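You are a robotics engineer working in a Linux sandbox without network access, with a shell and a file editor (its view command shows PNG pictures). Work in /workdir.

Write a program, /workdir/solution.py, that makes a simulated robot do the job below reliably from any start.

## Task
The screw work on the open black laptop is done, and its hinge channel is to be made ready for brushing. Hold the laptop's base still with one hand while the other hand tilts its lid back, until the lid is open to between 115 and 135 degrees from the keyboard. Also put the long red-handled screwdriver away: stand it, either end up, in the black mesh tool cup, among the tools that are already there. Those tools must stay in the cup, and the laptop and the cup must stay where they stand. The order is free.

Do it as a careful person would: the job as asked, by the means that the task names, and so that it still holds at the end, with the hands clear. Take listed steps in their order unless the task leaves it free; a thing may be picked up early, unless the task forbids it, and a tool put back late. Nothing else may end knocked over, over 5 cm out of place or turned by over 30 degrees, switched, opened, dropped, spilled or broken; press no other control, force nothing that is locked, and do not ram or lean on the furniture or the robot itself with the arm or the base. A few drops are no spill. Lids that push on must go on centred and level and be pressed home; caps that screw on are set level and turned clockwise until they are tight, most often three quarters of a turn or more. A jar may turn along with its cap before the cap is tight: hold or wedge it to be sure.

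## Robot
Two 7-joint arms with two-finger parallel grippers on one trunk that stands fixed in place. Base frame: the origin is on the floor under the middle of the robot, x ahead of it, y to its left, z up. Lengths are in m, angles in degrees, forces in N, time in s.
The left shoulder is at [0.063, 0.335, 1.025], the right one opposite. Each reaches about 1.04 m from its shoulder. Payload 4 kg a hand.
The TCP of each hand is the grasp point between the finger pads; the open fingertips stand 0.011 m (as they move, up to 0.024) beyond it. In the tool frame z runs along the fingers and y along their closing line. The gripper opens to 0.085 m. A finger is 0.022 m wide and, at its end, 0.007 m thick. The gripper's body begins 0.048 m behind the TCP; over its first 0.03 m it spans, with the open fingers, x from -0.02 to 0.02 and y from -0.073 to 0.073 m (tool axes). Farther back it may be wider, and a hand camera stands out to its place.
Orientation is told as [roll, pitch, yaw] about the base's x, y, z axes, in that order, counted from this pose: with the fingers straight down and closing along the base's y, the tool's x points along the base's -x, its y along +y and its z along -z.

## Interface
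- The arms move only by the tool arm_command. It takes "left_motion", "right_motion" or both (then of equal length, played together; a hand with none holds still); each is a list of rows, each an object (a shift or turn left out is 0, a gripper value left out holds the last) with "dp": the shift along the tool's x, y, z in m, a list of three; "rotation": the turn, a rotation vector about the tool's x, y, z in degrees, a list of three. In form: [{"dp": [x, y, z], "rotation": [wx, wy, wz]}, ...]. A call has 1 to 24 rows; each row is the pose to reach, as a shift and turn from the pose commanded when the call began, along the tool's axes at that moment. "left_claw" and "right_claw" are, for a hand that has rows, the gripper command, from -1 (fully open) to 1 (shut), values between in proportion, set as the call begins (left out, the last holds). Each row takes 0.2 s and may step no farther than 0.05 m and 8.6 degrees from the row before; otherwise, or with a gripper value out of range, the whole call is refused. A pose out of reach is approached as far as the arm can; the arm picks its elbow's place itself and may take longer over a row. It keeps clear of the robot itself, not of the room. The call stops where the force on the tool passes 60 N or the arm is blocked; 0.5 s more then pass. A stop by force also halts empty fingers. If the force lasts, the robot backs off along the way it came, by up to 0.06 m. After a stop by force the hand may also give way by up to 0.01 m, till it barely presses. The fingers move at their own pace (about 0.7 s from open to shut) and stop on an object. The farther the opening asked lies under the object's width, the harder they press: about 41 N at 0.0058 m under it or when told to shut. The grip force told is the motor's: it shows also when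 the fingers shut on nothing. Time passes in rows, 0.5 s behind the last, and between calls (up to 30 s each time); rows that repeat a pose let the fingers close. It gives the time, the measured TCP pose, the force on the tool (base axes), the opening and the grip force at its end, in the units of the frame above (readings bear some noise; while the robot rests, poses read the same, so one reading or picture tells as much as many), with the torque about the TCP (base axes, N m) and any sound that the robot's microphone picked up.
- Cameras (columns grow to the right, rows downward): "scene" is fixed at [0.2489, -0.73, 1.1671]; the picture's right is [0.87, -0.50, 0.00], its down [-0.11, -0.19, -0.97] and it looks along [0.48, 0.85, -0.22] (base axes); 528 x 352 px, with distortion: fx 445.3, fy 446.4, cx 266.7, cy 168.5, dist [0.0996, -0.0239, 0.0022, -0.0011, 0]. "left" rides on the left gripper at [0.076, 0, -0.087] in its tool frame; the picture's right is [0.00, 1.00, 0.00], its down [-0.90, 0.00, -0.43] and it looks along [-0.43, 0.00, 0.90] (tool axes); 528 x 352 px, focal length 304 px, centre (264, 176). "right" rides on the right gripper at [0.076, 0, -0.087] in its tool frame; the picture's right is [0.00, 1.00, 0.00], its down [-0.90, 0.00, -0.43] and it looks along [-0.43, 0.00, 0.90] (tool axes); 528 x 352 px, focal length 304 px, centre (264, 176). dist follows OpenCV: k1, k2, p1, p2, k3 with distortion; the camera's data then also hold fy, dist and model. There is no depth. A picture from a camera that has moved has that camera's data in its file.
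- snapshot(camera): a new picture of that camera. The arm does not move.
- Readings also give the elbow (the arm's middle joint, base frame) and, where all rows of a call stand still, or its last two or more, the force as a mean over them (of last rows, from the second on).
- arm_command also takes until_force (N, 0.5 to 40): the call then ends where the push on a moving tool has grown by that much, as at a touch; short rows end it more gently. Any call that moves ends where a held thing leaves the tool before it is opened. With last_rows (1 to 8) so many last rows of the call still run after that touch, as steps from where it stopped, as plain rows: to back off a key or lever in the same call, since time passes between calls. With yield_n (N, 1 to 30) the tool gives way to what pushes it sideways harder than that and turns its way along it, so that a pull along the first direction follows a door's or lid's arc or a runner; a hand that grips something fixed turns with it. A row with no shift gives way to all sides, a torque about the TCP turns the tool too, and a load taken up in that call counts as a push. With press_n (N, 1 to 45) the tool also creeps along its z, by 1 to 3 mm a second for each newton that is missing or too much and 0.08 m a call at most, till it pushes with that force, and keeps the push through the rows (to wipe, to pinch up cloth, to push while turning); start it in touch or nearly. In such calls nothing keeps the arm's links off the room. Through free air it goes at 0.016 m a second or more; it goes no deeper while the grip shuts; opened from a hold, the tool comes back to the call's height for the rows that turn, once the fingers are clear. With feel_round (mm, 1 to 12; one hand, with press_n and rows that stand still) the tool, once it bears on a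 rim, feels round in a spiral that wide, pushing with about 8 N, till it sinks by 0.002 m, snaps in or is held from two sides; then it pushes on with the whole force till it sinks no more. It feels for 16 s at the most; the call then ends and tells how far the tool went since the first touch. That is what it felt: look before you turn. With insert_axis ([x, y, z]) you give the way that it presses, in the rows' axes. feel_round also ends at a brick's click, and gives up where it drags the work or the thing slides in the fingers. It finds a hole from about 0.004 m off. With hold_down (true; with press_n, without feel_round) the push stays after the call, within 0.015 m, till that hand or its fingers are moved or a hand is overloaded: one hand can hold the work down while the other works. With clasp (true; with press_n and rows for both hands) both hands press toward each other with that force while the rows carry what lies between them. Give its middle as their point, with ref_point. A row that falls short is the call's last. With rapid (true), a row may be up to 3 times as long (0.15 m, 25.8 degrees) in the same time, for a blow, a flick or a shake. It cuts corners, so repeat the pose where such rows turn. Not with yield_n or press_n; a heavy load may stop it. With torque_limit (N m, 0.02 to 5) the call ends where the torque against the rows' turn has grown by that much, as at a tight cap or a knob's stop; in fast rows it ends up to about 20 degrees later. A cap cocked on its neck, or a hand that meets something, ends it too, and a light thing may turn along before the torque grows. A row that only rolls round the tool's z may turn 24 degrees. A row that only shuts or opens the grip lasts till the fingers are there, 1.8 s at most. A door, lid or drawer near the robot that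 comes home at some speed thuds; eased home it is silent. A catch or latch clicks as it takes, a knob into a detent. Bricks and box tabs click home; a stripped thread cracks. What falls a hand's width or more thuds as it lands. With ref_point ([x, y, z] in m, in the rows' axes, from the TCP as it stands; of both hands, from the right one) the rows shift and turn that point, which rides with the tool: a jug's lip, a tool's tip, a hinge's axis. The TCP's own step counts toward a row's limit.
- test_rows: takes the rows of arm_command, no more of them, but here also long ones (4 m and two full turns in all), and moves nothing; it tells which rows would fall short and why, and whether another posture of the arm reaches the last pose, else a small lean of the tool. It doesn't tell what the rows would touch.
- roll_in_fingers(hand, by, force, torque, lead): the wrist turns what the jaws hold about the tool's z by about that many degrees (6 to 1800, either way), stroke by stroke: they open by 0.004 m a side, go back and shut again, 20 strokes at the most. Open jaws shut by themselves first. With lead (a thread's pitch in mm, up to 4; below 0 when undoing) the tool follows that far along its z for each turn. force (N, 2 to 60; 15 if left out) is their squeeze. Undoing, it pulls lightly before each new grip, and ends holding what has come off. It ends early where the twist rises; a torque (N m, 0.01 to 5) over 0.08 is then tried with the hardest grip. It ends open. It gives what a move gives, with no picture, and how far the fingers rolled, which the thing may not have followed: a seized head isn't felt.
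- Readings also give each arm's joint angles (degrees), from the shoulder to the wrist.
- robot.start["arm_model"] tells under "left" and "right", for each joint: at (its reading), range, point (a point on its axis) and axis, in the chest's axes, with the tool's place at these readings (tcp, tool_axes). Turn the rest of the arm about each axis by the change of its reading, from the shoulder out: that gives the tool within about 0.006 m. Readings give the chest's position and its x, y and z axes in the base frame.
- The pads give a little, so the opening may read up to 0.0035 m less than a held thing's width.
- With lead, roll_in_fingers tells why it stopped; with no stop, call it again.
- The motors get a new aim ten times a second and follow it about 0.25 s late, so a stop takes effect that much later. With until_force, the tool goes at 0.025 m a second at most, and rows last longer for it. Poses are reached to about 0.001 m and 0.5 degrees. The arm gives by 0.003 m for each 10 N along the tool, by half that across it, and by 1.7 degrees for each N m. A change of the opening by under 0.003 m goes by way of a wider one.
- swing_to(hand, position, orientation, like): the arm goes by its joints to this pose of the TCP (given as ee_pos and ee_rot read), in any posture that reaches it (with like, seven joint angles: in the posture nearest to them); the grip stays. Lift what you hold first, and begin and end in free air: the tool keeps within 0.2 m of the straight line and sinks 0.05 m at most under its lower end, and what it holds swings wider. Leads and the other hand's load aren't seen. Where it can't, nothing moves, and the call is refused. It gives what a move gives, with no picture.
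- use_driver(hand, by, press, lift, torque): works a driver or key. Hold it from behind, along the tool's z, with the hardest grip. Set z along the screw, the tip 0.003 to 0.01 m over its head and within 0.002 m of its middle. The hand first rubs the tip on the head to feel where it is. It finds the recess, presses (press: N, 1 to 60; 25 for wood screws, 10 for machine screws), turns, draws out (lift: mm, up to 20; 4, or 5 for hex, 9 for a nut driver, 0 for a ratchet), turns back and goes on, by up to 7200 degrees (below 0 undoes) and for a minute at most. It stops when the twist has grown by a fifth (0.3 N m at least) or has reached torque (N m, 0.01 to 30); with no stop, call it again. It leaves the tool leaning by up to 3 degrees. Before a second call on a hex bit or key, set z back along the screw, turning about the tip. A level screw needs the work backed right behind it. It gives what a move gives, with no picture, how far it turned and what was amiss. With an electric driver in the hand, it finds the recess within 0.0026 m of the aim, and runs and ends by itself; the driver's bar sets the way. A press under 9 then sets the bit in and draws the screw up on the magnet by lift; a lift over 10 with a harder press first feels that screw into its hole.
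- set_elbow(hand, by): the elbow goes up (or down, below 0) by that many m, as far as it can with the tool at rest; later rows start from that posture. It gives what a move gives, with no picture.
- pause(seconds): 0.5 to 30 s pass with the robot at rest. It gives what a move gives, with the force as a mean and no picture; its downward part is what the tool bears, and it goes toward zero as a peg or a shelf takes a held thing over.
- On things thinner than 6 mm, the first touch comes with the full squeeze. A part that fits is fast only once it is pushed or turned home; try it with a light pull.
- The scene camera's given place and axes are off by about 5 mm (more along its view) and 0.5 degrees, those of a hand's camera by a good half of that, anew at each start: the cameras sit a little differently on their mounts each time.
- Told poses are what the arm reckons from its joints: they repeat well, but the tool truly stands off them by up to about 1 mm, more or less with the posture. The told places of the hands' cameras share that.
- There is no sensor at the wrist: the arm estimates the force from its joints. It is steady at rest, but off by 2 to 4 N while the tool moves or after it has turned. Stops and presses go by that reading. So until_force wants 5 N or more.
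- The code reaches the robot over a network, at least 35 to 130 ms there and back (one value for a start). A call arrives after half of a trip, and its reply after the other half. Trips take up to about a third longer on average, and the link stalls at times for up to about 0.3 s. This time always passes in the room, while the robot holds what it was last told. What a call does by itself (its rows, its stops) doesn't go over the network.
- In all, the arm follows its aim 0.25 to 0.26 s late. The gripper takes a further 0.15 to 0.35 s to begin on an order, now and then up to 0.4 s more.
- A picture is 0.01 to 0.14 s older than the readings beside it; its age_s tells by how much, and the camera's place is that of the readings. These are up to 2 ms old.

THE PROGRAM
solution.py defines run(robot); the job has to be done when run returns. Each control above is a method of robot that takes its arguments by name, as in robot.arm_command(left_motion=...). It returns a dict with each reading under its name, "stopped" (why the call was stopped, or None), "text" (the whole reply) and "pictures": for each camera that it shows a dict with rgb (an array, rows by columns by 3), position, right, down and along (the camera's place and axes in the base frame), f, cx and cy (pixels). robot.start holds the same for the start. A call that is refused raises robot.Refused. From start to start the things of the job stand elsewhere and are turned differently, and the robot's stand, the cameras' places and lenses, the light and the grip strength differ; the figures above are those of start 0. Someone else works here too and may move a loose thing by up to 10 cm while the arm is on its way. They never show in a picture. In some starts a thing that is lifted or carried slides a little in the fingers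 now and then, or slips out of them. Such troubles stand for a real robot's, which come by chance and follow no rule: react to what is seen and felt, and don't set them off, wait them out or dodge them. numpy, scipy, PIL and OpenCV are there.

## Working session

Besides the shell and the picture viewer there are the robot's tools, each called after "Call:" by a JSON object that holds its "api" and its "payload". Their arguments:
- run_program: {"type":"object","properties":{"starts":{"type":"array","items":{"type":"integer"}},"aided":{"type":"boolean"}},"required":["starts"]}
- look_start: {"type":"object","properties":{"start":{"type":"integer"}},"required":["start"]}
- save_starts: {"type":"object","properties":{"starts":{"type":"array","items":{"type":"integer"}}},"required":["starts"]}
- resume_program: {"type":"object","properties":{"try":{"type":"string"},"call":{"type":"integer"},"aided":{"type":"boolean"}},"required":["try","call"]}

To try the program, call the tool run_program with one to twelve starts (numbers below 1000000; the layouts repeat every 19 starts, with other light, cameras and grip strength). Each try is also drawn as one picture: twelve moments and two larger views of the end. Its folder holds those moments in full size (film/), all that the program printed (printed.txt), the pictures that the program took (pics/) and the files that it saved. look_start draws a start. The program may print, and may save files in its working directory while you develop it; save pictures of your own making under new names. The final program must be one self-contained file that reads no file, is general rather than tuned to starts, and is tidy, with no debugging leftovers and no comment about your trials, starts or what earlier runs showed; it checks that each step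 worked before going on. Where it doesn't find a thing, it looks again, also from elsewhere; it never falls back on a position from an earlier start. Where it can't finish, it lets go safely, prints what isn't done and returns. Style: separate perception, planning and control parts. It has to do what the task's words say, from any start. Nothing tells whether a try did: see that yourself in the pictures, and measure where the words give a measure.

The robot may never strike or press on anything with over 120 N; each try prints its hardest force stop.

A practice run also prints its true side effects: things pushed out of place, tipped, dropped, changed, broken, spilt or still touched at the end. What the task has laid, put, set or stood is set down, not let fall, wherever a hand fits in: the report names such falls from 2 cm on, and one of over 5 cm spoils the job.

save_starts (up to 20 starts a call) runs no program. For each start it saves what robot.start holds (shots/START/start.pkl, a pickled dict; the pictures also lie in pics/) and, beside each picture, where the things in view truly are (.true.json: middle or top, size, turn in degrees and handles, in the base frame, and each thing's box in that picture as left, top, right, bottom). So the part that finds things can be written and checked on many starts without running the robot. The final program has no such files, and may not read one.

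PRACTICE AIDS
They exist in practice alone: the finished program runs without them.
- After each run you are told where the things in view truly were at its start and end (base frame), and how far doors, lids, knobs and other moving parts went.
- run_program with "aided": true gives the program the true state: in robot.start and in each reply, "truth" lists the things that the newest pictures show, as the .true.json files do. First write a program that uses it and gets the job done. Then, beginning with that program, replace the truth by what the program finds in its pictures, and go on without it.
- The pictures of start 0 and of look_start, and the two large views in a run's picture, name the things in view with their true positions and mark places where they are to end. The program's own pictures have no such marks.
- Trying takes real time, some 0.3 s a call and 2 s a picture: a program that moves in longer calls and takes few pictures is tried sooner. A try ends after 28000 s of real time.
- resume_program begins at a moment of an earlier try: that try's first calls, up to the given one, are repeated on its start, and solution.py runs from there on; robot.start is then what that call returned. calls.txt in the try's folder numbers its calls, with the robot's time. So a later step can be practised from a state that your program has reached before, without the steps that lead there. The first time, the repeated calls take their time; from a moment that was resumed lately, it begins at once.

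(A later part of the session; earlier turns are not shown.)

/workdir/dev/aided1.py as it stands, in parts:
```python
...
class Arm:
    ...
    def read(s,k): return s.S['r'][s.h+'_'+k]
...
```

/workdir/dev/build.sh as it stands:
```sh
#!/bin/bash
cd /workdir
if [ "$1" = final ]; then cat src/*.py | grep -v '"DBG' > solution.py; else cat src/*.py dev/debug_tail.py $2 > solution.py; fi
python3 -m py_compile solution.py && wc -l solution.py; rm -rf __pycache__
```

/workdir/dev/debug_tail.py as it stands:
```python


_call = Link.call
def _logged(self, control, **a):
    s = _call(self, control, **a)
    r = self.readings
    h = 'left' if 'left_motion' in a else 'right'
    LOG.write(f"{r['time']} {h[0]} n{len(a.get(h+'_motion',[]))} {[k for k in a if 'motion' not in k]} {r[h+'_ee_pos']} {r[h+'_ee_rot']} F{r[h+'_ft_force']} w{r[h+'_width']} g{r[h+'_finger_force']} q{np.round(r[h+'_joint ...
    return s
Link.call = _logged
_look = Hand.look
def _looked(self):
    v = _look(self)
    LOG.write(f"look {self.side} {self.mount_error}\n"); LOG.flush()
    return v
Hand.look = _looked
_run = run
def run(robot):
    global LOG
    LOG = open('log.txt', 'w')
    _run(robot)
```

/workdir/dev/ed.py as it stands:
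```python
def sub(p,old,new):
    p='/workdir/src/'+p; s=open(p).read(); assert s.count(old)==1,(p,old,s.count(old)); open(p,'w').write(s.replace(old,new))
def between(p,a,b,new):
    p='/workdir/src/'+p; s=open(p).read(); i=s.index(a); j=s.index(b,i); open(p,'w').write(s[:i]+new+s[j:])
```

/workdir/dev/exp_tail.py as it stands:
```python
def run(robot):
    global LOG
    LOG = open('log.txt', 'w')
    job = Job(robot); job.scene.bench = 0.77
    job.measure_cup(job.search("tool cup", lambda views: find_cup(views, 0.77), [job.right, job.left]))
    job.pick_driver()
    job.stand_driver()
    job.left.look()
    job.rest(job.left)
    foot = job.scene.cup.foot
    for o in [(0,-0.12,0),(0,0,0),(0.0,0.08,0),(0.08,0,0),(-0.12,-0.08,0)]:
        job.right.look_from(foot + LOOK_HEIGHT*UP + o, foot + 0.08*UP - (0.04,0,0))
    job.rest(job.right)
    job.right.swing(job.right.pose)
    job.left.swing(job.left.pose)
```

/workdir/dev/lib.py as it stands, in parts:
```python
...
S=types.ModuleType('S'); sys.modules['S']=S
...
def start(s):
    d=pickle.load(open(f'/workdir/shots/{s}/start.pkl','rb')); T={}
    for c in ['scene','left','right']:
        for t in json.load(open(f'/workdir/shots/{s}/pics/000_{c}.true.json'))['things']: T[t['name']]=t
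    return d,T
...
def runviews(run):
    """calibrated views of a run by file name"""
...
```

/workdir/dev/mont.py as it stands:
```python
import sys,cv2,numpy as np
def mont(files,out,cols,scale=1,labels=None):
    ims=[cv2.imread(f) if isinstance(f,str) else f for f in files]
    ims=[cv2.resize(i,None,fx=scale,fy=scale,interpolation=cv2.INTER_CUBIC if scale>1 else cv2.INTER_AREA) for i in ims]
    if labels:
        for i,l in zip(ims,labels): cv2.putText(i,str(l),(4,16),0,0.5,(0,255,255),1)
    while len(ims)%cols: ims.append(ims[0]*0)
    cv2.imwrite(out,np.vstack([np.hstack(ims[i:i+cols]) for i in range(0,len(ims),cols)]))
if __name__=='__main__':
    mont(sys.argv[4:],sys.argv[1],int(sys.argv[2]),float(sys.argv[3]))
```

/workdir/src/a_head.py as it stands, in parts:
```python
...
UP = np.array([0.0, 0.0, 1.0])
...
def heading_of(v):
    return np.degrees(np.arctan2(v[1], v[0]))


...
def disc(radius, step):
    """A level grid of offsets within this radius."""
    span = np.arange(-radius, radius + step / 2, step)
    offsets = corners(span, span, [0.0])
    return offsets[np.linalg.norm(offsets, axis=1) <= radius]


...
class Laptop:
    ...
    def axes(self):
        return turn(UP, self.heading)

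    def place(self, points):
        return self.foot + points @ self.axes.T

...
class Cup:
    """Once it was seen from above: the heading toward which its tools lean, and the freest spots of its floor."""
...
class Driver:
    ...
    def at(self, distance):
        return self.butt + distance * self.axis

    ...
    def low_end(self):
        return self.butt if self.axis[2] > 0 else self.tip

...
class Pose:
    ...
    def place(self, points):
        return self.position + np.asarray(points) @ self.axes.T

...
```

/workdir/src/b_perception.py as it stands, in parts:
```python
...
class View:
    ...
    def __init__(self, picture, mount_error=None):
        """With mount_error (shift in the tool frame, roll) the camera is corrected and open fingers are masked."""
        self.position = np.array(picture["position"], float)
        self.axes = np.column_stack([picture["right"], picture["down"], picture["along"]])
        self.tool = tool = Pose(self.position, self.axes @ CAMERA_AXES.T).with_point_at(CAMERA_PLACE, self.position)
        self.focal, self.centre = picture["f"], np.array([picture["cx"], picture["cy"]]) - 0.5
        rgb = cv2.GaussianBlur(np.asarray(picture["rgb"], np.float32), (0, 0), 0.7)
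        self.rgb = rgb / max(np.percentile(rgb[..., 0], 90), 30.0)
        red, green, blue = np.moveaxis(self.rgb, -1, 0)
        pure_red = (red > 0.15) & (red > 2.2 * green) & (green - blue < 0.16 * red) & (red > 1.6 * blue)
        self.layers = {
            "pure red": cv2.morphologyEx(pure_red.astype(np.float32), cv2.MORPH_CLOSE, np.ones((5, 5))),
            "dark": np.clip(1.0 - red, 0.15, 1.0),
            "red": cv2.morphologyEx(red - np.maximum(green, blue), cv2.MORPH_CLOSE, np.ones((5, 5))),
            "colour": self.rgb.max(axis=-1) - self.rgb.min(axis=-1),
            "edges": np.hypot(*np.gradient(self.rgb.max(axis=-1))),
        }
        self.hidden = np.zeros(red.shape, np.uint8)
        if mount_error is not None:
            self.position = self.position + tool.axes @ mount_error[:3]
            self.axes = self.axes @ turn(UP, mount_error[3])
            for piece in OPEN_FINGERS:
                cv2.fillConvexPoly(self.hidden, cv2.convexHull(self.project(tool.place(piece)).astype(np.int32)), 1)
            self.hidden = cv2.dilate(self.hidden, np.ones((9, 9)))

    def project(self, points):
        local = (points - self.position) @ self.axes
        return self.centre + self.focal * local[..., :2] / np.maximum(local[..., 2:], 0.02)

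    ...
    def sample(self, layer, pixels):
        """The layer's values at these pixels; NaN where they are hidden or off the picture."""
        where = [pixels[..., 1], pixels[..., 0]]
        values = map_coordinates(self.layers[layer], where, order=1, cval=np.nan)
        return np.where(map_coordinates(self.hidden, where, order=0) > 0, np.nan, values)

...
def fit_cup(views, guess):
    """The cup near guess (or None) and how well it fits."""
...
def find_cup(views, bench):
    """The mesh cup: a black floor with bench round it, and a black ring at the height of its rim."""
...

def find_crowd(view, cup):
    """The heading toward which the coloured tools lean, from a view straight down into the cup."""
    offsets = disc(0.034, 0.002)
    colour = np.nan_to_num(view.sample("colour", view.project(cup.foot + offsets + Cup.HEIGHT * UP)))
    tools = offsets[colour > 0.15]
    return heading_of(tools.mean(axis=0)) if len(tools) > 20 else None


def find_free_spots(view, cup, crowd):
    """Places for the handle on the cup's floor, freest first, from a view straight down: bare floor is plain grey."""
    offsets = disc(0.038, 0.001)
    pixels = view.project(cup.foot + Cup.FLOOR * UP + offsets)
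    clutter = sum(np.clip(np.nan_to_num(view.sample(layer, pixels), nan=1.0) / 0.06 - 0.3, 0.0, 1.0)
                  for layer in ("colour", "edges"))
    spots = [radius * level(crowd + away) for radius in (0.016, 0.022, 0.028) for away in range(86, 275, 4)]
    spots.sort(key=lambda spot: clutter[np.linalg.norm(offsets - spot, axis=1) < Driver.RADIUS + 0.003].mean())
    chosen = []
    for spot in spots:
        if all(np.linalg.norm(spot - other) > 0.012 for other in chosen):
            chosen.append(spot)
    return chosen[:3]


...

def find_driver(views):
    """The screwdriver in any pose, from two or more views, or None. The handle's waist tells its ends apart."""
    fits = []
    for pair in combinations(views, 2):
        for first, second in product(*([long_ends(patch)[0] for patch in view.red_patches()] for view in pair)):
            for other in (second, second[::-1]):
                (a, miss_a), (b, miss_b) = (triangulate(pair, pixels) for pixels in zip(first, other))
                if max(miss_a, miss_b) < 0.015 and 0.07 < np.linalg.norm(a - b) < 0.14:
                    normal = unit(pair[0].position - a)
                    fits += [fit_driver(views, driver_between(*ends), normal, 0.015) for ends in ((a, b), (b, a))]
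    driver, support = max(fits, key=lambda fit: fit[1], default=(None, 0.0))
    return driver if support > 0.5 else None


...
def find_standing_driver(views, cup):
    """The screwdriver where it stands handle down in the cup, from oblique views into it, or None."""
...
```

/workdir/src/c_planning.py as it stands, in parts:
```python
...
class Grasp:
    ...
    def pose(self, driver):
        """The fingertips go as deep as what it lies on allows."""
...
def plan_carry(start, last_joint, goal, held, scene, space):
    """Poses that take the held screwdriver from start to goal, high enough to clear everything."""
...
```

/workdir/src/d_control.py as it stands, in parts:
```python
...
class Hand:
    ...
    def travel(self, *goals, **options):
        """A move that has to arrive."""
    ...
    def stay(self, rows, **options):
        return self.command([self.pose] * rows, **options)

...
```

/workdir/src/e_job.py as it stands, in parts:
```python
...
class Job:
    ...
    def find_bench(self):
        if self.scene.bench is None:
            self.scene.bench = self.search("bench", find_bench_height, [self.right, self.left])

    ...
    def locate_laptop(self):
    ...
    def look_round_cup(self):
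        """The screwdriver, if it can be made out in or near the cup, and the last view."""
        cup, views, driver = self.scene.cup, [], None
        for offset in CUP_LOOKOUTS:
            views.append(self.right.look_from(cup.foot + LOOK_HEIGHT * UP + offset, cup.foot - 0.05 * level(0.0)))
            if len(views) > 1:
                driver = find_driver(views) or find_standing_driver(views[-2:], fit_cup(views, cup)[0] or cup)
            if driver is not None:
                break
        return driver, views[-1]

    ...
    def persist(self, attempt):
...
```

Call:
{"api": "run_program", "payload": {"starts": [13,14,15,16]}}

```text
start 13: the program ran to its end; ended at 166 s after 99 calls; force stops 0; side effects: none; picture: runs/013_start13/film.png
truly, at the start (base frame, m): open laptop middle [0.63, 0.126, 0.779], turned -91.0 degrees; laptop lid middle [0.733, 0.123, 0.898], turned to 85.0 degrees (shut 0.0, open 135.0); red screwdriver middle [0.593, -0.13, 0.78], turned -90.0 degrees; mesh tool cup middle [0.64, -0.27, 0.82], turned -90.0 degrees; black screwdriver middle [0.631, -0.248, 0.854], turned -87.0 degrees; long nose pliers middle [0.61, -0.271, 0.85], turned -88.0 degrees; orange screwdriver middle [0.636, -0.261, 0.838], turned -89.0 degrees; teal precision screwdriver middle [0.634, -0.286, 0.84], turned -98.0 degrees; teal precision screwdriver middle [0.633, -0.271, 0.833], turned -88.0 degrees; grey precision screwdriver middle [0.65, -0.263, 0.83], turned -143.0 degrees; wad of old tape middle [0.569, -0.311, 0.775]; right click key middle [0.541, 0.127, 0.787], slid to -0.0 (shut 0.0, open 0.001); touchpad middle [0.568, 0.146, 0.787], slid to -0.0 (shut 0.0, open 0.001); right arrow key middle [0.597, 0.005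, 0.787], slid to -0.0 (shut 0.0, open 0.001); page down key middle [0.609, 0.005, 0.787], slid to -0.0 (shut 0.0, open 0.001); home key middle [0.612, 0.214, 0.787], slid to -0.0 (shut 0.0, open 0.001)
truly, at the end (base frame, m): open laptop middle [0.631, 0.127, 0.779], turned -91.0 degrees; laptop lid middle [0.805, 0.121, 0.875], turned to 125.5 degrees (shut 0.0, open 135.0); red screwdriver middle [0.651, -0.297, 0.877], turned 175.0 degrees; mesh tool cup middle [0.64, -0.27, 0.82], turned -90.0 degrees; black screwdriver middle [0.631, -0.248, 0.854], turned -87.0 degrees; orange screwdriver middle [0.636, -0.261, 0.838], turned -89.0 degrees; long nose pliers middle [0.61, -0.271, 0.85], turned -88.0 degrees; teal precision screwdriver middle [0.634, -0.285, 0.839], turned -98.0 degrees; teal precision screwdriver middle [0.634, -0.271, 0.833], turned -88.0 degrees; grey precision screwdriver middle [0.651, -0.262, 0.831], turned -141.0 degrees; fn key middle [0.612, 0.229, 0.787], slid to -0.0 (shut 0.0, open 0.001); left ctrl key middle [0.612, 0.248, 0.787], slid to -0.0 (shut 0.0, open 0.001); home key middle [0.612, 0.214, 0.787], slid to -0.0 (shut 0.0, open 0.001); left alt key middle [0.611, 0.197, 0.787], slid to -0.0 (shut 0.0, open 0.001); letter z key middle [0.629, 0.219, 0.787], slid to -0.0 (shut 0.0, open 0.001); left shift key middle [0.63, 0.243, 0.787], slid to -0.0 (shut 0.0, open 0.001)
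truly, parts that move: laptop lid turns from 0 (shut) to 135 (open) degrees: 85 at the start, 85 to 125.5 on the way, 125.5 at the end; right click key slides from 0 (shut) to 1 (open) mm: -0 at the start, -0 to -0 on the way, -0 at the end; touchpad slides from 0 (shut) to 1 (open) mm: -0 at the start, -0 to -0 on the way, -0 at the end; right arrow key slides from 0 (shut) to 1 (open) mm: -0 at the start, -0 to -0 on the way, -0 at the end; page down key slides from 0 (shut) to 1 (open) mm: -0 at the start, -0 to -0 on the way, -0 at the end; home key slides from 0 (shut) to 1 (open) mm: -0 at the start, -0 to -0 on the way, -0 at the end; left alt key slides from 0 (shut) to 1 (open) mm: -0 at the start, -0 to -0 on the way, -0 at the end; fn key slides from 0 (shut) to 1 (open) mm: -0 at the start, -0 to -0 on the way, -0 at the end
DBG mount [ 0.0005 -0.0042 -0.0039  0.0597] 0.56
DBG mount [ 0.0016 -0.0002 -0.0002  0.0198] 0.68
DBG laptop [0.6327 0.1265 0.7678]
DBG felt 0.7699
DBG laptop [0.6329 0.1264 0.7676]
The base moved by 0 mm.
The lid stands at 125 degrees.
DBG cup [ 0.6414 -0.2716  0.7676] -176.4 [(28, -70), (28, -42), (28, -6)]
DBG driver [ 0.7013 -0.1318  0.7791] [-1.    -0.002  0.015] True
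DBG hover Grasp(along=0.134, pitch=18, spin=0, flipped=False) [0.0001 0.0014 0.    ] 0.93
DBG held [ 0.1308 -0.      0.0596] [-0.069   0.     -0.0019] [ 0.0008 -0.     -0.0027] [ 0.0005 -0.0009  0.    ] 0.0051
DBG held [ 0.1295 -0.      0.0591] [-0.0704  0.     -0.0019] [-0.0012 -0.     -0.0005] [ 0.0005 -0.0008  0.    ] 0.0051
DBG gap -0.0
DBG final butt [ 0.0104 -0.0273  0.1114] mid [ 0.6543 -0.293   0.7732]
The screwdriver leans by 3 degrees.
Done.

start 14: the program ran to its end; ended at 166 s after 99 calls; force stops 0; side effects: none; picture: runs/013_start14/film.png
truly, at the start (base frame, m): open laptop middle [0.58, 0.177, 0.779], turned -91.0 degrees; laptop lid middle [0.683, 0.173, 0.898], turned to 85.0 degrees (shut 0.0, open 135.0); red screwdriver middle [0.543, -0.08, 0.78], turned -90.0 degrees; mesh tool cup middle [0.59, -0.22, 0.82], turned -90.0 degrees; black screwdriver middle [0.581, -0.198, 0.854], turned -87.0 degrees; long nose pliers middle [0.56, -0.221, 0.85], turned -88.0 degrees; orange screwdriver middle [0.586, -0.211, 0.838], turned -89.0 degrees; teal precision screwdriver middle [0.584, -0.236, 0.84], turned -98.0 degrees; teal precision screwdriver middle [0.583, -0.221, 0.833], turned -88.0 degrees; grey precision screwdriver middle [0.601, -0.213, 0.83], turned -143.0 degrees; wad of old tape middle [0.519, -0.261, 0.775]; right click key middle [0.49, 0.177, 0.787], slid to -0.0 (shut 0.0, open 0.001); touchpad middle [0.518, 0.196, 0.787], slid to -0.0 (shut 0.0, open 0.001); space key middle [0.56, 0.198, 0.787], slid to -0.0 (shut 0.0, open 0.001); left alt key middle [0.561, 0.247, 0.787], slid to -0.0 (shut 0.0, open 0.001); home key middle [0.562, 0.264, 0.787], slid to -0.0 (shut 0.0, open 0.001)
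truly, at the end (base frame, m): open laptop middle [0.581, 0.177, 0.779], turned -91.0 degrees; laptop lid middle [0.754, 0.171, 0.876], turned to 124.7 degrees (shut 0.0, open 135.0); red screwdriver middle [0.596, -0.247, 0.877], turned -179.0 degrees; mesh tool cup middle [0.589, -0.22, 0.82], turned -91.0 degrees; black screwdriver middle [0.581, -0.198, 0.855], turned -88.0 degrees; orange screwdriver middle [0.586, -0.21, 0.838], turned -89.0 degrees; long nose pliers middle [0.559, -0.22, 0.85], turned -91.0 degrees; teal precision screwdriver middle [0.581, -0.233, 0.839], turned -102.0 degrees; teal precision screwdriver middle [0.583, -0.22, 0.833], turned -89.0 degrees; grey precision screwdriver middle [0.6, -0.213, 0.83], turned -144.0 degrees; left alt key middle [0.561, 0.248, 0.787], slid to -0.0 (shut 0.0, open 0.001); home key middle [0.562, 0.264, 0.787], slid to -0.0 (shut 0.0, open 0.001); letter c key middle [0.578, 0.232, 0.787], slid to -0.0 (shut 0.0, open 0.001); space key middle [0.56, 0.198, 0.787], slid to -0.0 (shut 0.0, open 0.001); letter x key middle [0.579, 0.25, 0.787], slid to -0.0 (shut 0.0, open 0.001); letter v key middle [0.578, 0.213, 0.787], slid to -0.0 (shut 0.0, open 0.001)
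truly, parts that move: laptop lid turns from 0 (shut) to 135 (open) degrees: 85 at the start, 85 to 124.7 on the way, 124.7 at the end; right click key slides from 0 (shut) to 1 (open) mm: -0 at the start, -0 to -0 on the way, -0 at the end; touchpad slides from 0 (shut) to 1 (open) mm: -0 at the start, -0 to -0 on the way, -0 at the end; space key slides from 0 (shut) to 1 (open) mm: -0 at the start, -0 to -0 on the way, -0 at the end; left alt key slides from 0 (shut) to 1 (open) mm: -0 at the start, -0 to -0 on the way, -0 at the end; home key slides from 0 (shut) to 1 (open) mm: -0 at the start, -0 to -0 on the way, -0 at the end; right alt key slides from 0 (shut) to 1 (open) mm: -0 at the start, -0 to -0 on the way, -0 at the end; letter c key slides from 0 (shut) to 1 (open) mm: -0 at the start, -0 to -0 on the way, -0 at the end
DBG mount [ 2.200e-03 -2.000e-04 -4.700e-03  3.266e-01] 0.58
DBG mount [-0.0005  0.0014 -0.0023  0.0002] 0.68
DBG laptop [0.579  0.1767 0.7689]
DBG felt 0.7698
DBG laptop [0.5795 0.1767 0.7692]
The base moved by 1 mm.
The lid stands at 124 degrees.
DBG cup [ 0.5888 -0.2207  0.7692] -178.9 [(28, -77), (28, 67), (28, -9)]
DBG driver [ 0.6486 -0.0805  0.778 ] [-0.999 -0.002  0.039] True
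DBG hover Grasp(along=0.134, pitch=18, spin=0, flipped=False) [ 0.002 -0.     0.   ] 0.92
DBG held [ 0.1312 -0.      0.0598] [-0.0679  0.     -0.004 ] [ 0.0019 -0.     -0.0005] [0.0014 0.0015 0.    ] 0.0053
DBG held [ 0.1322 -0.      0.0589] [-0.0676  0.     -0.0023] [ 0.0011 -0.     -0.0009] [0.0014 0.0013 0.    ] 0.0053
DBG gap -0.0035
DBG final butt [ 0.0057 -0.0262  0.0039] mid [ 0.5949 -0.2472  0.8791]
The screwdriver leans by 0 degrees.
Done.

start 15: the program ran to its end; ended at 168 s after 99 calls; force stops 0; side effects: none; picture: runs/013_start15/film.png
truly, at the start (base frame, m): open laptop middle [0.58, 0.126, 0.779], turned -91.0 degrees; laptop lid middle [0.683, 0.123, 0.898], turned to 85.0 degrees (shut 0.0, open 135.0); red screwdriver middle [0.543, -0.13, 0.78], turned -90.0 degrees; mesh tool cup middle [0.59, -0.27, 0.82], turned -90.0 degrees; black screwdriver middle [0.581, -0.248, 0.854], turned -87.0 degrees; orange screwdriver middle [0.586, -0.261, 0.838], turned -89.0 degrees; long nose pliers middle [0.56, -0.271, 0.85], turned -88.0 degrees; teal precision screwdriver middle [0.584, -0.286, 0.84], turned -98.0 degrees; teal precision screwdriver middle [0.583, -0.271, 0.833], turned -88.0 degrees; grey precision screwdriver middle [0.6, -0.263, 0.83], turned -143.0 degrees; wad of old tape middle [0.519, -0.311, 0.775]; right arrow key middle [0.547, 0.005, 0.787], slid to -0.0 (shut 0.0, open 0.001); page down key middle [0.559, 0.005, 0.787], slid to -0.0 (shut 0.0, open 0.001); down arrow key middle [0.548, 0.026, 0.787], slid to -0.0 (shut 0.0, open 0.001); up arrow key middle [0.56, 0.025, 0.787], slid to -0.0 (shut 0.0, open 0.001); right shift key middle [0.575, 0.019, 0.787], slid to -0.0 (shut 0.0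, open 0.001)
truly, at the end (base frame, m): open laptop middle [0.581, 0.127, 0.779], turned -91.0 degrees; laptop lid middle [0.754, 0.121, 0.875], turned to 125.3 degrees (shut 0.0, open 135.0); red screwdriver middle [0.598, -0.296, 0.877], turned 179.0 degrees; mesh tool cup middle [0.59, -0.27, 0.82], turned -90.0 degrees; black screwdriver middle [0.581, -0.248, 0.854], turned -87.0 degrees; orange screwdriver middle [0.586, -0.261, 0.838], turned -89.0 degrees; long nose pliers middle [0.56, -0.271, 0.85], turned -88.0 degrees; teal precision screwdriver middle [0.583, -0.284, 0.84], turned -98.0 degrees; teal precision screwdriver middle [0.583, -0.271, 0.833], turned -88.0 degrees; grey precision screwdriver middle [0.601, -0.263, 0.83], turned -143.0 degrees; fn key middle [0.562, 0.229, 0.787], slid to -0.0 (shut 0.0, open 0.001); left ctrl key middle [0.562, 0.248, 0.787], slid to -0.0 (shut 0.0, open 0.001); home key middle [0.562, 0.214, 0.787], slid to -0.0 (shut 0.0, open 0.001); left shift key middle [0.58, 0.243, 0.787], slid to -0.0 (shut 0.0, open 0.001); left alt key middle [0.561, 0.197, 0.787], slid to -0.0 (shut 0.0, open 0.001); letter z key middle [0.579, 0.219, 0.787], slid to -0.0 (shut 0.0, open 0.001)
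truly, parts that move: laptop lid turns from 0 (shut) to 135 (open) degrees: 85 at the start, 85 to 125.3 on the way, 125.3 at the end; right arrow key slides from 0 (shut) to 1 (open) mm: -0 at the start, -0 to -0 on the way, -0 at the end; page down key slides from 0 (shut) to 1 (open) mm: -0 at the start, -0 to -0 on the way, -0 at the end; down arrow key slides from 0 (shut) to 1 (open) mm: -0 at the start, -0 to -0 on the way, -0 at the end; up arrow key slides from 0 (shut) to 1 (open) mm: -0 at the start, -0 to -0 on the way, -0 at the end; right shift key slides from 0 (shut) to 1 (open) mm: -0 at the start, -0 to -0 on the way, -0 at the end; backslash key slides from 0 (shut) to 1 (open) mm: -0 at the start, -0 to -0 on the way, -0 at the end; enter key slides from 0 (shut) to 1 (open) mm: -0 at the start, -0 to -0 on the way, -0 at the end
DBG mount [-0.0014 -0.0011 -0.0009 -0.07  ] 0.6
DBG mount [-0.0025  0.0002  0.0039  0.091 ] 0.76
DBG laptop [0.581  0.1261 0.7684]
DBG felt 0.77
DBG laptop [0.5813 0.1263 0.7684]
The base moved by 0 mm.
The lid stands at 124 degrees.
DBG cup [ 0.5898 -0.2697  0.7684] -178.5 [(28, -73), (28, 63), (28, -45)]
DBG driver [ 0.6493 -0.1302  0.7788] [-1.    -0.002  0.031] True
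DBG hover Grasp(along=0.134, pitch=18, spin=0, flipped=False) [0.001  0.0011 0.    ] 0.93
DBG held [ 0.1323 -0.      0.0617] [-0.0662  0.     -0.0035] [ 0.0024 -0.     -0.0011] [0.0006 0.     0.    ] 0.0051
DBG held [ 0.1316 -0.      0.061 ] [-0.0677  0.     -0.0021] [-0.0007 -0.     -0.0007] [ 0.001  -0.0001  0.    ] 0.0051
DBG gap -0.0017
DBG final butt [ 0.0081 -0.024   0.0047] mid [ 0.5976 -0.2961  0.879 ]
The screwdriver leans by 1 degrees.
Done.

start 16: the program ran to its end; ended at 165 s after 99 calls; force stops 0; side effects: none; picture: runs/013_start16/film.png
truly, at the start (base frame, m): open laptop middle [0.63, 0.127, 0.779], turned -91.0 degrees; laptop lid middle [0.733, 0.123, 0.898], turned to 85.0 degrees (shut 0.0, open 135.0); red screwdriver middle [0.593, -0.13, 0.78], turned -90.0 degrees; mesh tool cup middle [0.64, -0.27, 0.82], turned -90.0 degrees; black screwdriver middle [0.631, -0.248, 0.854], turned -87.0 degrees; long nose pliers middle [0.61, -0.271, 0.85], turned -88.0 degrees; orange screwdriver middle [0.636, -0.261, 0.838], turned -89.0 degrees; teal precision screwdriver middle [0.634, -0.286, 0.84], turned -98.0 degrees; teal precision screwdriver middle [0.633, -0.271, 0.833], turned -88.0 degrees; grey precision screwdriver middle [0.651, -0.263, 0.83], turned -143.0 degrees; wad of old tape middle [0.569, -0.311, 0.775]; right click key middle [0.54, 0.127, 0.787], slid to -0.0 (shut 0.0, open 0.001); right arrow key middle [0.597, 0.006, 0.787], slid to -0.0 (shut 0.0, open 0.001); touchpad middle [0.568, 0.146, 0.787], slid to -0.0 (shut 0.0, open 0.001); page down key middle [0.609, 0.005, 0.787], slid to -0.0 (shut 0.0, open 0.001); down arrow key middle [0.598, 0.026, 0.787], slid to -0.0 (shut 0.0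, open 0.001)
truly, at the end (base frame, m): open laptop middle [0.631, 0.127, 0.779], turned -91.0 degrees; laptop lid middle [0.804, 0.121, 0.875], turned to 125.1 degrees (shut 0.0, open 135.0); red screwdriver middle [0.639, -0.298, 0.877], turned 157.0 degrees; mesh tool cup middle [0.64, -0.27, 0.82], turned -90.0 degrees; black screwdriver middle [0.632, -0.248, 0.855], turned -88.0 degrees; orange screwdriver middle [0.637, -0.26, 0.837], turned -88.0 degrees; long nose pliers middle [0.61, -0.271, 0.85], turned -89.0 degrees; teal precision screwdriver middle [0.633, -0.282, 0.839], turned -97.0 degrees; teal precision screwdriver middle [0.634, -0.27, 0.833], turned -87.0 degrees; grey precision screwdriver middle [0.651, -0.262, 0.831], turned -144.0 degrees; fn key middle [0.612, 0.229, 0.787], slid to -0.0 (shut 0.0, open 0.001); left ctrl key middle [0.612, 0.248, 0.787], slid to -0.0 (shut 0.0, open 0.001); home key middle [0.612, 0.214, 0.787], slid to -0.0 (shut 0.0, open 0.001); left alt key middle [0.611, 0.197, 0.787], slid to -0.0 (shut 0.0, open 0.001); left shift key middle [0.63, 0.243, 0.787], slid to -0.0 (shut 0.0, open 0.001); letter z key middle [0.629, 0.219, 0.787], slid to -0.0 (shut 0.0, open 0.001)
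truly, parts that move: laptop lid turns from 0 (shut) to 135 (open) degrees: 85 at the start, 85 to 125.1 on the way, 125.1 at the end; right click key slides from 0 (shut) to 1 (open) mm: -0 at the start, -0 to -0 on the way, -0 at the end; right arrow key slides from 0 (shut) to 1 (open) mm: -0 at the start, -0 to -0 on the way, -0 at the end; touchpad slides from 0 (shut) to 1 (open) mm: -0 at the start, -0 to -0 on the way, -0 at the end; page down key slides from 0 (shut) to 1 (open) mm: -0 at the start, -0 to -0 on the way, -0 at the end; down arrow key slides from 0 (shut) to 1 (open) mm: -0 at the start, -0 to -0 on the way, -0 at the end; left alt key slides from 0 (shut) to 1 (open) mm: -0 at the start, -0 to -0 on the way, -0 at the end; home key slides from 0 (shut) to 1 (open) mm: -0 at the start, -0 to -0 on the way, -0 at the end
DBG mount [-0.0021 -0.0034  0.0015  0.0165] 0.59
DBG mount [ 0.0009 -0.0008 -0.0021  0.1608] 0.64
DBG laptop [0.6299 0.1262 0.7689]
DBG felt 0.77
DBG laptop [0.6297 0.1263 0.7687]
The base moved by 0 mm.
The lid stands at 124 degrees.
DBG cup [ 0.6411 -0.2691  0.7687] 157.0 [(28, -93), (16, -113), (28, -65)]
DBG driver [ 0.7002 -0.1287  0.778 ] [-0.999 -0.004  0.038] True
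DBG hover Grasp(along=0.134, pitch=18, spin=0, flipped=False) [0.0014 0.0003 0.    ] 0.94
DBG held [ 0.1262 -0.      0.0639] [-0.0707  0.     -0.0063] [-0.003  -0.      0.0025] [ 0.0004 -0.001   0.    ] 0.0052
DBG held [ 0.1267 -0.      0.0645] [-0.0702  0.     -0.0055] [ 0.0006 -0.      0.0006] [ 0.0001 -0.001   0.    ] 0.0052
DBG gap -0.0008
DBG standing 225 0.81
DBG final butt [ 0.0016 -0.0306  0.004 ] mid [ 0.6406 -0.2976  0.8787]
The screwdriver leans by 2 degrees.
Done.
```

```bash
cd /workdir/dev; cat > t10.py <<'E'
from lib import *
ims=[]
for run in sys.argv[1:]:
    V=runviews(run)
    for k,v in V.items():
        if 'right' in k and v.axes[2,2]<-0.96 and v.axes[0,2]<-0.15: break
    cup=S.find_cup([v],0.77)
    span=np.arange(-0.045,0.0451,0.001)
    xs,ys=np.meshgrid(span[::-1],span[::-1],indexing='ij')
    P=v.project(cup.foot+np.stack([xs,ys,0*xs+0.004],-1))
    rgb=np.stack([S.map_coordinates(v.rgb[...,c],[P[...,1],P[...,0]],order=1) for c in (2,1,0)],-1)
    cr=S.find_crowd(v,cup); sp=S.find_free_spots(v,cup,cr)
    print(run,k,round(cr),[(round(1000*np.linalg.norm(s)), round(S.heading_of(s))) for s in sp], rgb[35:42,70:78].mean((0,1)), np.median(v.rgb[v.hidden>0],0)[::-1])
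    g=lambda a:np.repeat(a[...,None],3,-1)
    ims.append(np.vstack([rgb*400,g(v.sample('colour',P))*1600,g(v.sample('edges',P))*3000]))
im=np.clip(np.hstack(ims),0,255).astype(np.uint8)
cv2.imwrite('a.png',cv2.resize(im,None,fx=2.2,fy=2.2,interpolation=cv2.INTER_NEAREST))
E
python3 t10.py 013_start13 013_start14 013_start15 013_start16 012_start11 011_start2 010_start8 010_start10
```

```text
013_start13 063_right -176 [(28, -70), (28, -42), (28, -6)] [0.2269 0.2285 0.2175] [0.1747 0.1898 0.1887]
013_start14 062_right -179 [(28, -77), (28, 67), (28, -9)] [0.1959 0.1965 0.2045] [0.134  0.1519 0.1668]
013_start15 063_right -178 [(28, -72), (28, 64), (28, -44)] [0.1846 0.1848 0.1856] [0.14   0.1575 0.167 ]
013_start16 062_right 157 [(28, -93), (16, -113), (28, -65)] [0.1594 0.1867 0.2281] [0.0821 0.1115 0.147 ]
012_start11 014_right -175 [(28, -73), (28, -45), (28, 55)] [0.1492 0.1514 0.1513] [0.1284 0.1519 0.1634]
011_start2 014_right 179 [(28, -75), (28, -47), (28, 65)] [0.182  0.1845 0.1899] [0.1335 0.1543 0.1687]
010_start8 061_right -177 [(28, -75), (28, -47), (28, 65)] [0.2008 0.2051 0.2007] [0.1504 0.1695 0.1762]
010_start10 061_right -176 [(28, -74), (28, -46), (28, 66)] [0.1926 0.1865 0.1865] [0.1387 0.1539 0.164 ]
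```

View /workdir/dev/a.png

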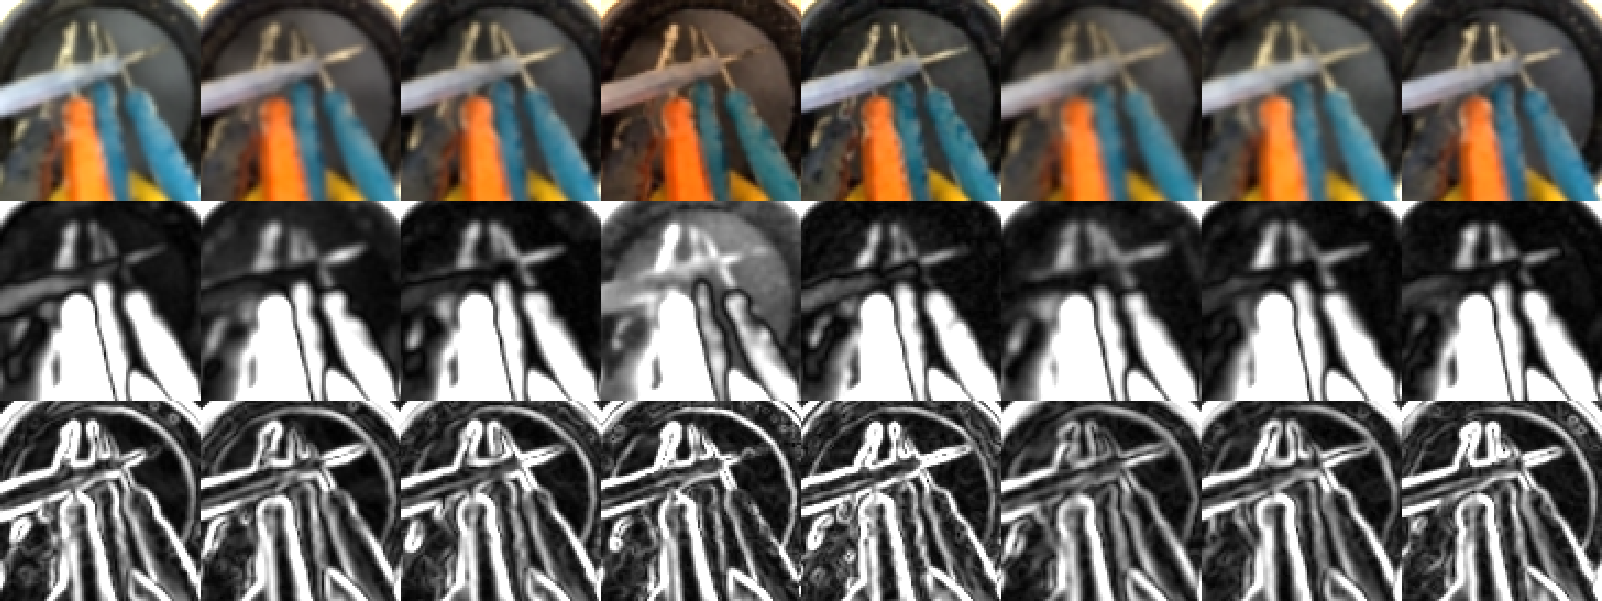

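```bash
cd /workdir/dev; python3 - <<'E'
from ed import *
A,B,C,D,E='a_head.py','b_perception.py','c_planning.py','d_control.py','e_job.py'
sub(B,'''            "colour": self.rgb.max(axis=-1) - self.rgb.min(axis=-1),
''','')
between(B,'''def find_crowd''','''    spots = [radius''','''def colourfulness(view, points):
    """At these points in the cup, once the colour cast is taken out by the cup's own black."""
    columns, rows = view.project(points).T
    rgb = np.column_stack([map_coordinates(channel, [rows, columns], order=1) for channel in view.rgb.transpose(2, 0, 1)])
    brightness = rgb.max(axis=1)
    black = np.median(rgb[brightness <= np.percentile(brightness, 40)], axis=0) + 0.01
    return np.ptp(rgb * black.mean() / black, axis=1)


def find_crowd(view, cup):
    """The heading toward which the coloured tools lean, from a view straight down into the cup."""
    offsets = disc(0.034, 0.002)
    tools = offsets[colourfulness(view, cup.foot + Cup.HEIGHT * UP + offsets) > 0.15]
    return heading_of(tools.mean(axis=0)) if len(tools) > 20 else None


def find_free_spots(view, cup, crowd):
    """Places for the handle on the cup's floor, freest first, from a view straight down: bare floor is plain grey."""
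    offsets = disc(0.038, 0.001)
    floor = cup.foot + Cup.FLOOR * UP + offsets
    signs = colourfulness(view, floor), np.nan_to_num(view.sample("edges", view.project(floor)), nan=1.0)
    clutter = sum(np.clip(sign / 0.06 - 0.3, 0.0, 1.0) for sign in signs)
''')
sub(B,"def find_driver(views):","def find_driver(views, bench):")
sub(B,'''    driver, support = max(fits, key=lambda fit: fit[1], default=(None, 0.0))
''','''    fits = [fit for fit in fits if fit[0].low_end[2] > bench - 0.025]
    driver, support = max(fits, key=lambda fit: fit[1], default=(None, 0.0))
''')
sub(E,"driver = find_driver(views) or find_standing_driver(views[-2:], fit_cup(views, cup)[0] or cup)","driver = (find_driver(views, self.scene.bench)\n                          or find_standing_driver(views[-2:], fit_cup(views, cup)[0] or cup))")
sub(E,"driver = find_driver(views)\n","driver = find_driver(views, bench)\n")
s=open('t10.py').read().replace("v.sample('colour',P)","S.colourfulness(v,(cup.foot+np.stack([xs,ys,0*xs+0.004],-1)).reshape(-1,3)).reshape(xs.shape)"); open('t10.py','w').write(s)
E
python3 t10.py 013_start13 013_start14 013_start15 013_start16 012_start11 011_start2 010_start8 010_start10
python3 - <<'E'
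from lib import *
for run in ['013_start13','013_start14','013_start15','013_start16']:
    V=runviews(run); ks=[k for k in V if 'right' in k][-2:]; vs=[V[k] for k in ks]
    cup=S.find_cup(vs,.77)
    for d in S.find_driver(vs,.77),S.find_standing_driver(vs,cup): print(run,d and (d.butt-cup.foot,d.axis,d.at(.106)))
E
```

```text
013_start13 063_right -176 [(28, -70), (28, -42), (28, -6)] [0.2269 0.2285 0.2175] [0.1747 0.1898 0.1887]
013_start14 062_right -174 [(28, -76), (28, -8), (28, -48)] [0.1959 0.1965 0.2045] [0.134  0.1519 0.1668]
013_start15 063_right -177 [(28, -75), (28, -47), (28, 61)] [0.1846 0.1848 0.1856] [0.14   0.1575 0.167 ]
013_start16 062_right -174 [(28, -72), (28, -44), (28, -16)] [0.1594 0.1867 0.2281] [0.0821 0.1115 0.147 ]
012_start11 014_right -174 [(28, -72), (28, -44), (28, -8)] [0.1492 0.1514 0.1513] [0.1284 0.1519 0.1634]
011_start2 014_right -177 [(28, -75), (28, -47), (28, -19)] [0.182  0.1845 0.1899] [0.1335 0.1543 0.1687]
010_start8 061_right -175 [(28, -73), (28, -45), (28, -17)] [0.2008 0.2051 0.2007] [0.1504 0.1695 0.1762]
010_start10 061_right -174 [(28, -72), (28, -44), (28, 68)] [0.1926 0.1865 0.1865] [0.1387 0.1539 0.164 ]
DBG standing 163 0.71
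013_start13 (array([ 0.0136, -0.0245,  0.003 ]), array([-0.0227, -0.0227,  0.9995]), array([ 0.652 , -0.2984,  0.879 ]))
013_start13 (array([ 0.0147, -0.0263,  0.004 ]), array([-0.02  ,  0.    ,  0.9998]), array([ 0.6534, -0.2977,  0.88  ]))
DBG standing 184 0.86
013_start14 (array([ 0.0076, -0.0263,  0.0031]), array([ 0.0032, -0.0032,  1.    ]), array([ 0.5949, -0.2472,  0.8791]))
013_start14 (array([ 0.0077, -0.0303,  0.004 ]), array([0.    , 0.02  , 0.9998]), array([ 0.5947, -0.2486,  0.88  ]))
DBG standing 157 0.78
013_start15 (array([ 0.0085, -0.0241,  0.0031]), array([-0.0026, -0.023 ,  0.9997]), array([ 0.5976, -0.2961,  0.879 ]))
013_start15 (array([ 0.0047, -0.0293,  0.004 ]), array([0.02  , 0.02  , 0.9996]), array([ 0.5962, -0.2968,  0.88  ]))
DBG standing 201 0.81
013_start16 None
013_start16 (array([-0.0043, -0.0342,  0.0041]), array([0.02 , 0.04 , 0.999]), array([ 0.6387, -0.2991,  0.88  ]))
```

```bash
cd /workdir/dev; cat > mk_tail.py <<'E'
import pickle,sys
ids={tuple(pickle.load(open(f'/workdir/shots/{s}/start.pkl','rb'))['right_ee_pos']):s for s in range(39)}
open('/workdir/dev/exp_tail.py','w').write(f'IDS = {ids}\n'+open(sys.argv[1]).read())
E
cat > tail_drop.py <<'E'
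def run(robot):
    global LOG
    LOG = open('log.txt', 'w')
    n = min(IDS.items(), key=lambda kv: np.linalg.norm(np.subtract(kv[0], robot.start['right_ee_pos'])))[1]
    f = [0.0, 0.25, 0.5, 0.75, None][n % 5]
    print('start', n, 'drop at', f)
    job = Job(robot); job.find_bench(); job.locate_laptop()
    todo = [True]
    def let_go():
        todo.clear(); print('LET GO at', np.round(job.right.pose.place(job.held.butt), 3))
        job.right.stay(3, opening=0.012); job.right.stay(3, opening=0.0)
    carry, lower = job.carry, job.lower_into_cup
    def carry2(goal):
        h = job.right
        if todo and f is not None:
            way = plan_carry(h.pose, h.last_joint, goal, job.held, job.scene, h.space)
            h.travel(*way[:int(f * len(way)) + 1]); let_go()
        carry(goal)
    def lower2(plan):
        if todo: let_go()
        return lower(plan)
    job.carry, job.lower_into_cup = carry2, lower2
    print(job.persist(job.stow_driver))
E
python3 mk_tail.py tail_drop.py; cd ..; dev/build.sh debug dev/exp_tail.py
```

```text
1492 solution.py
```

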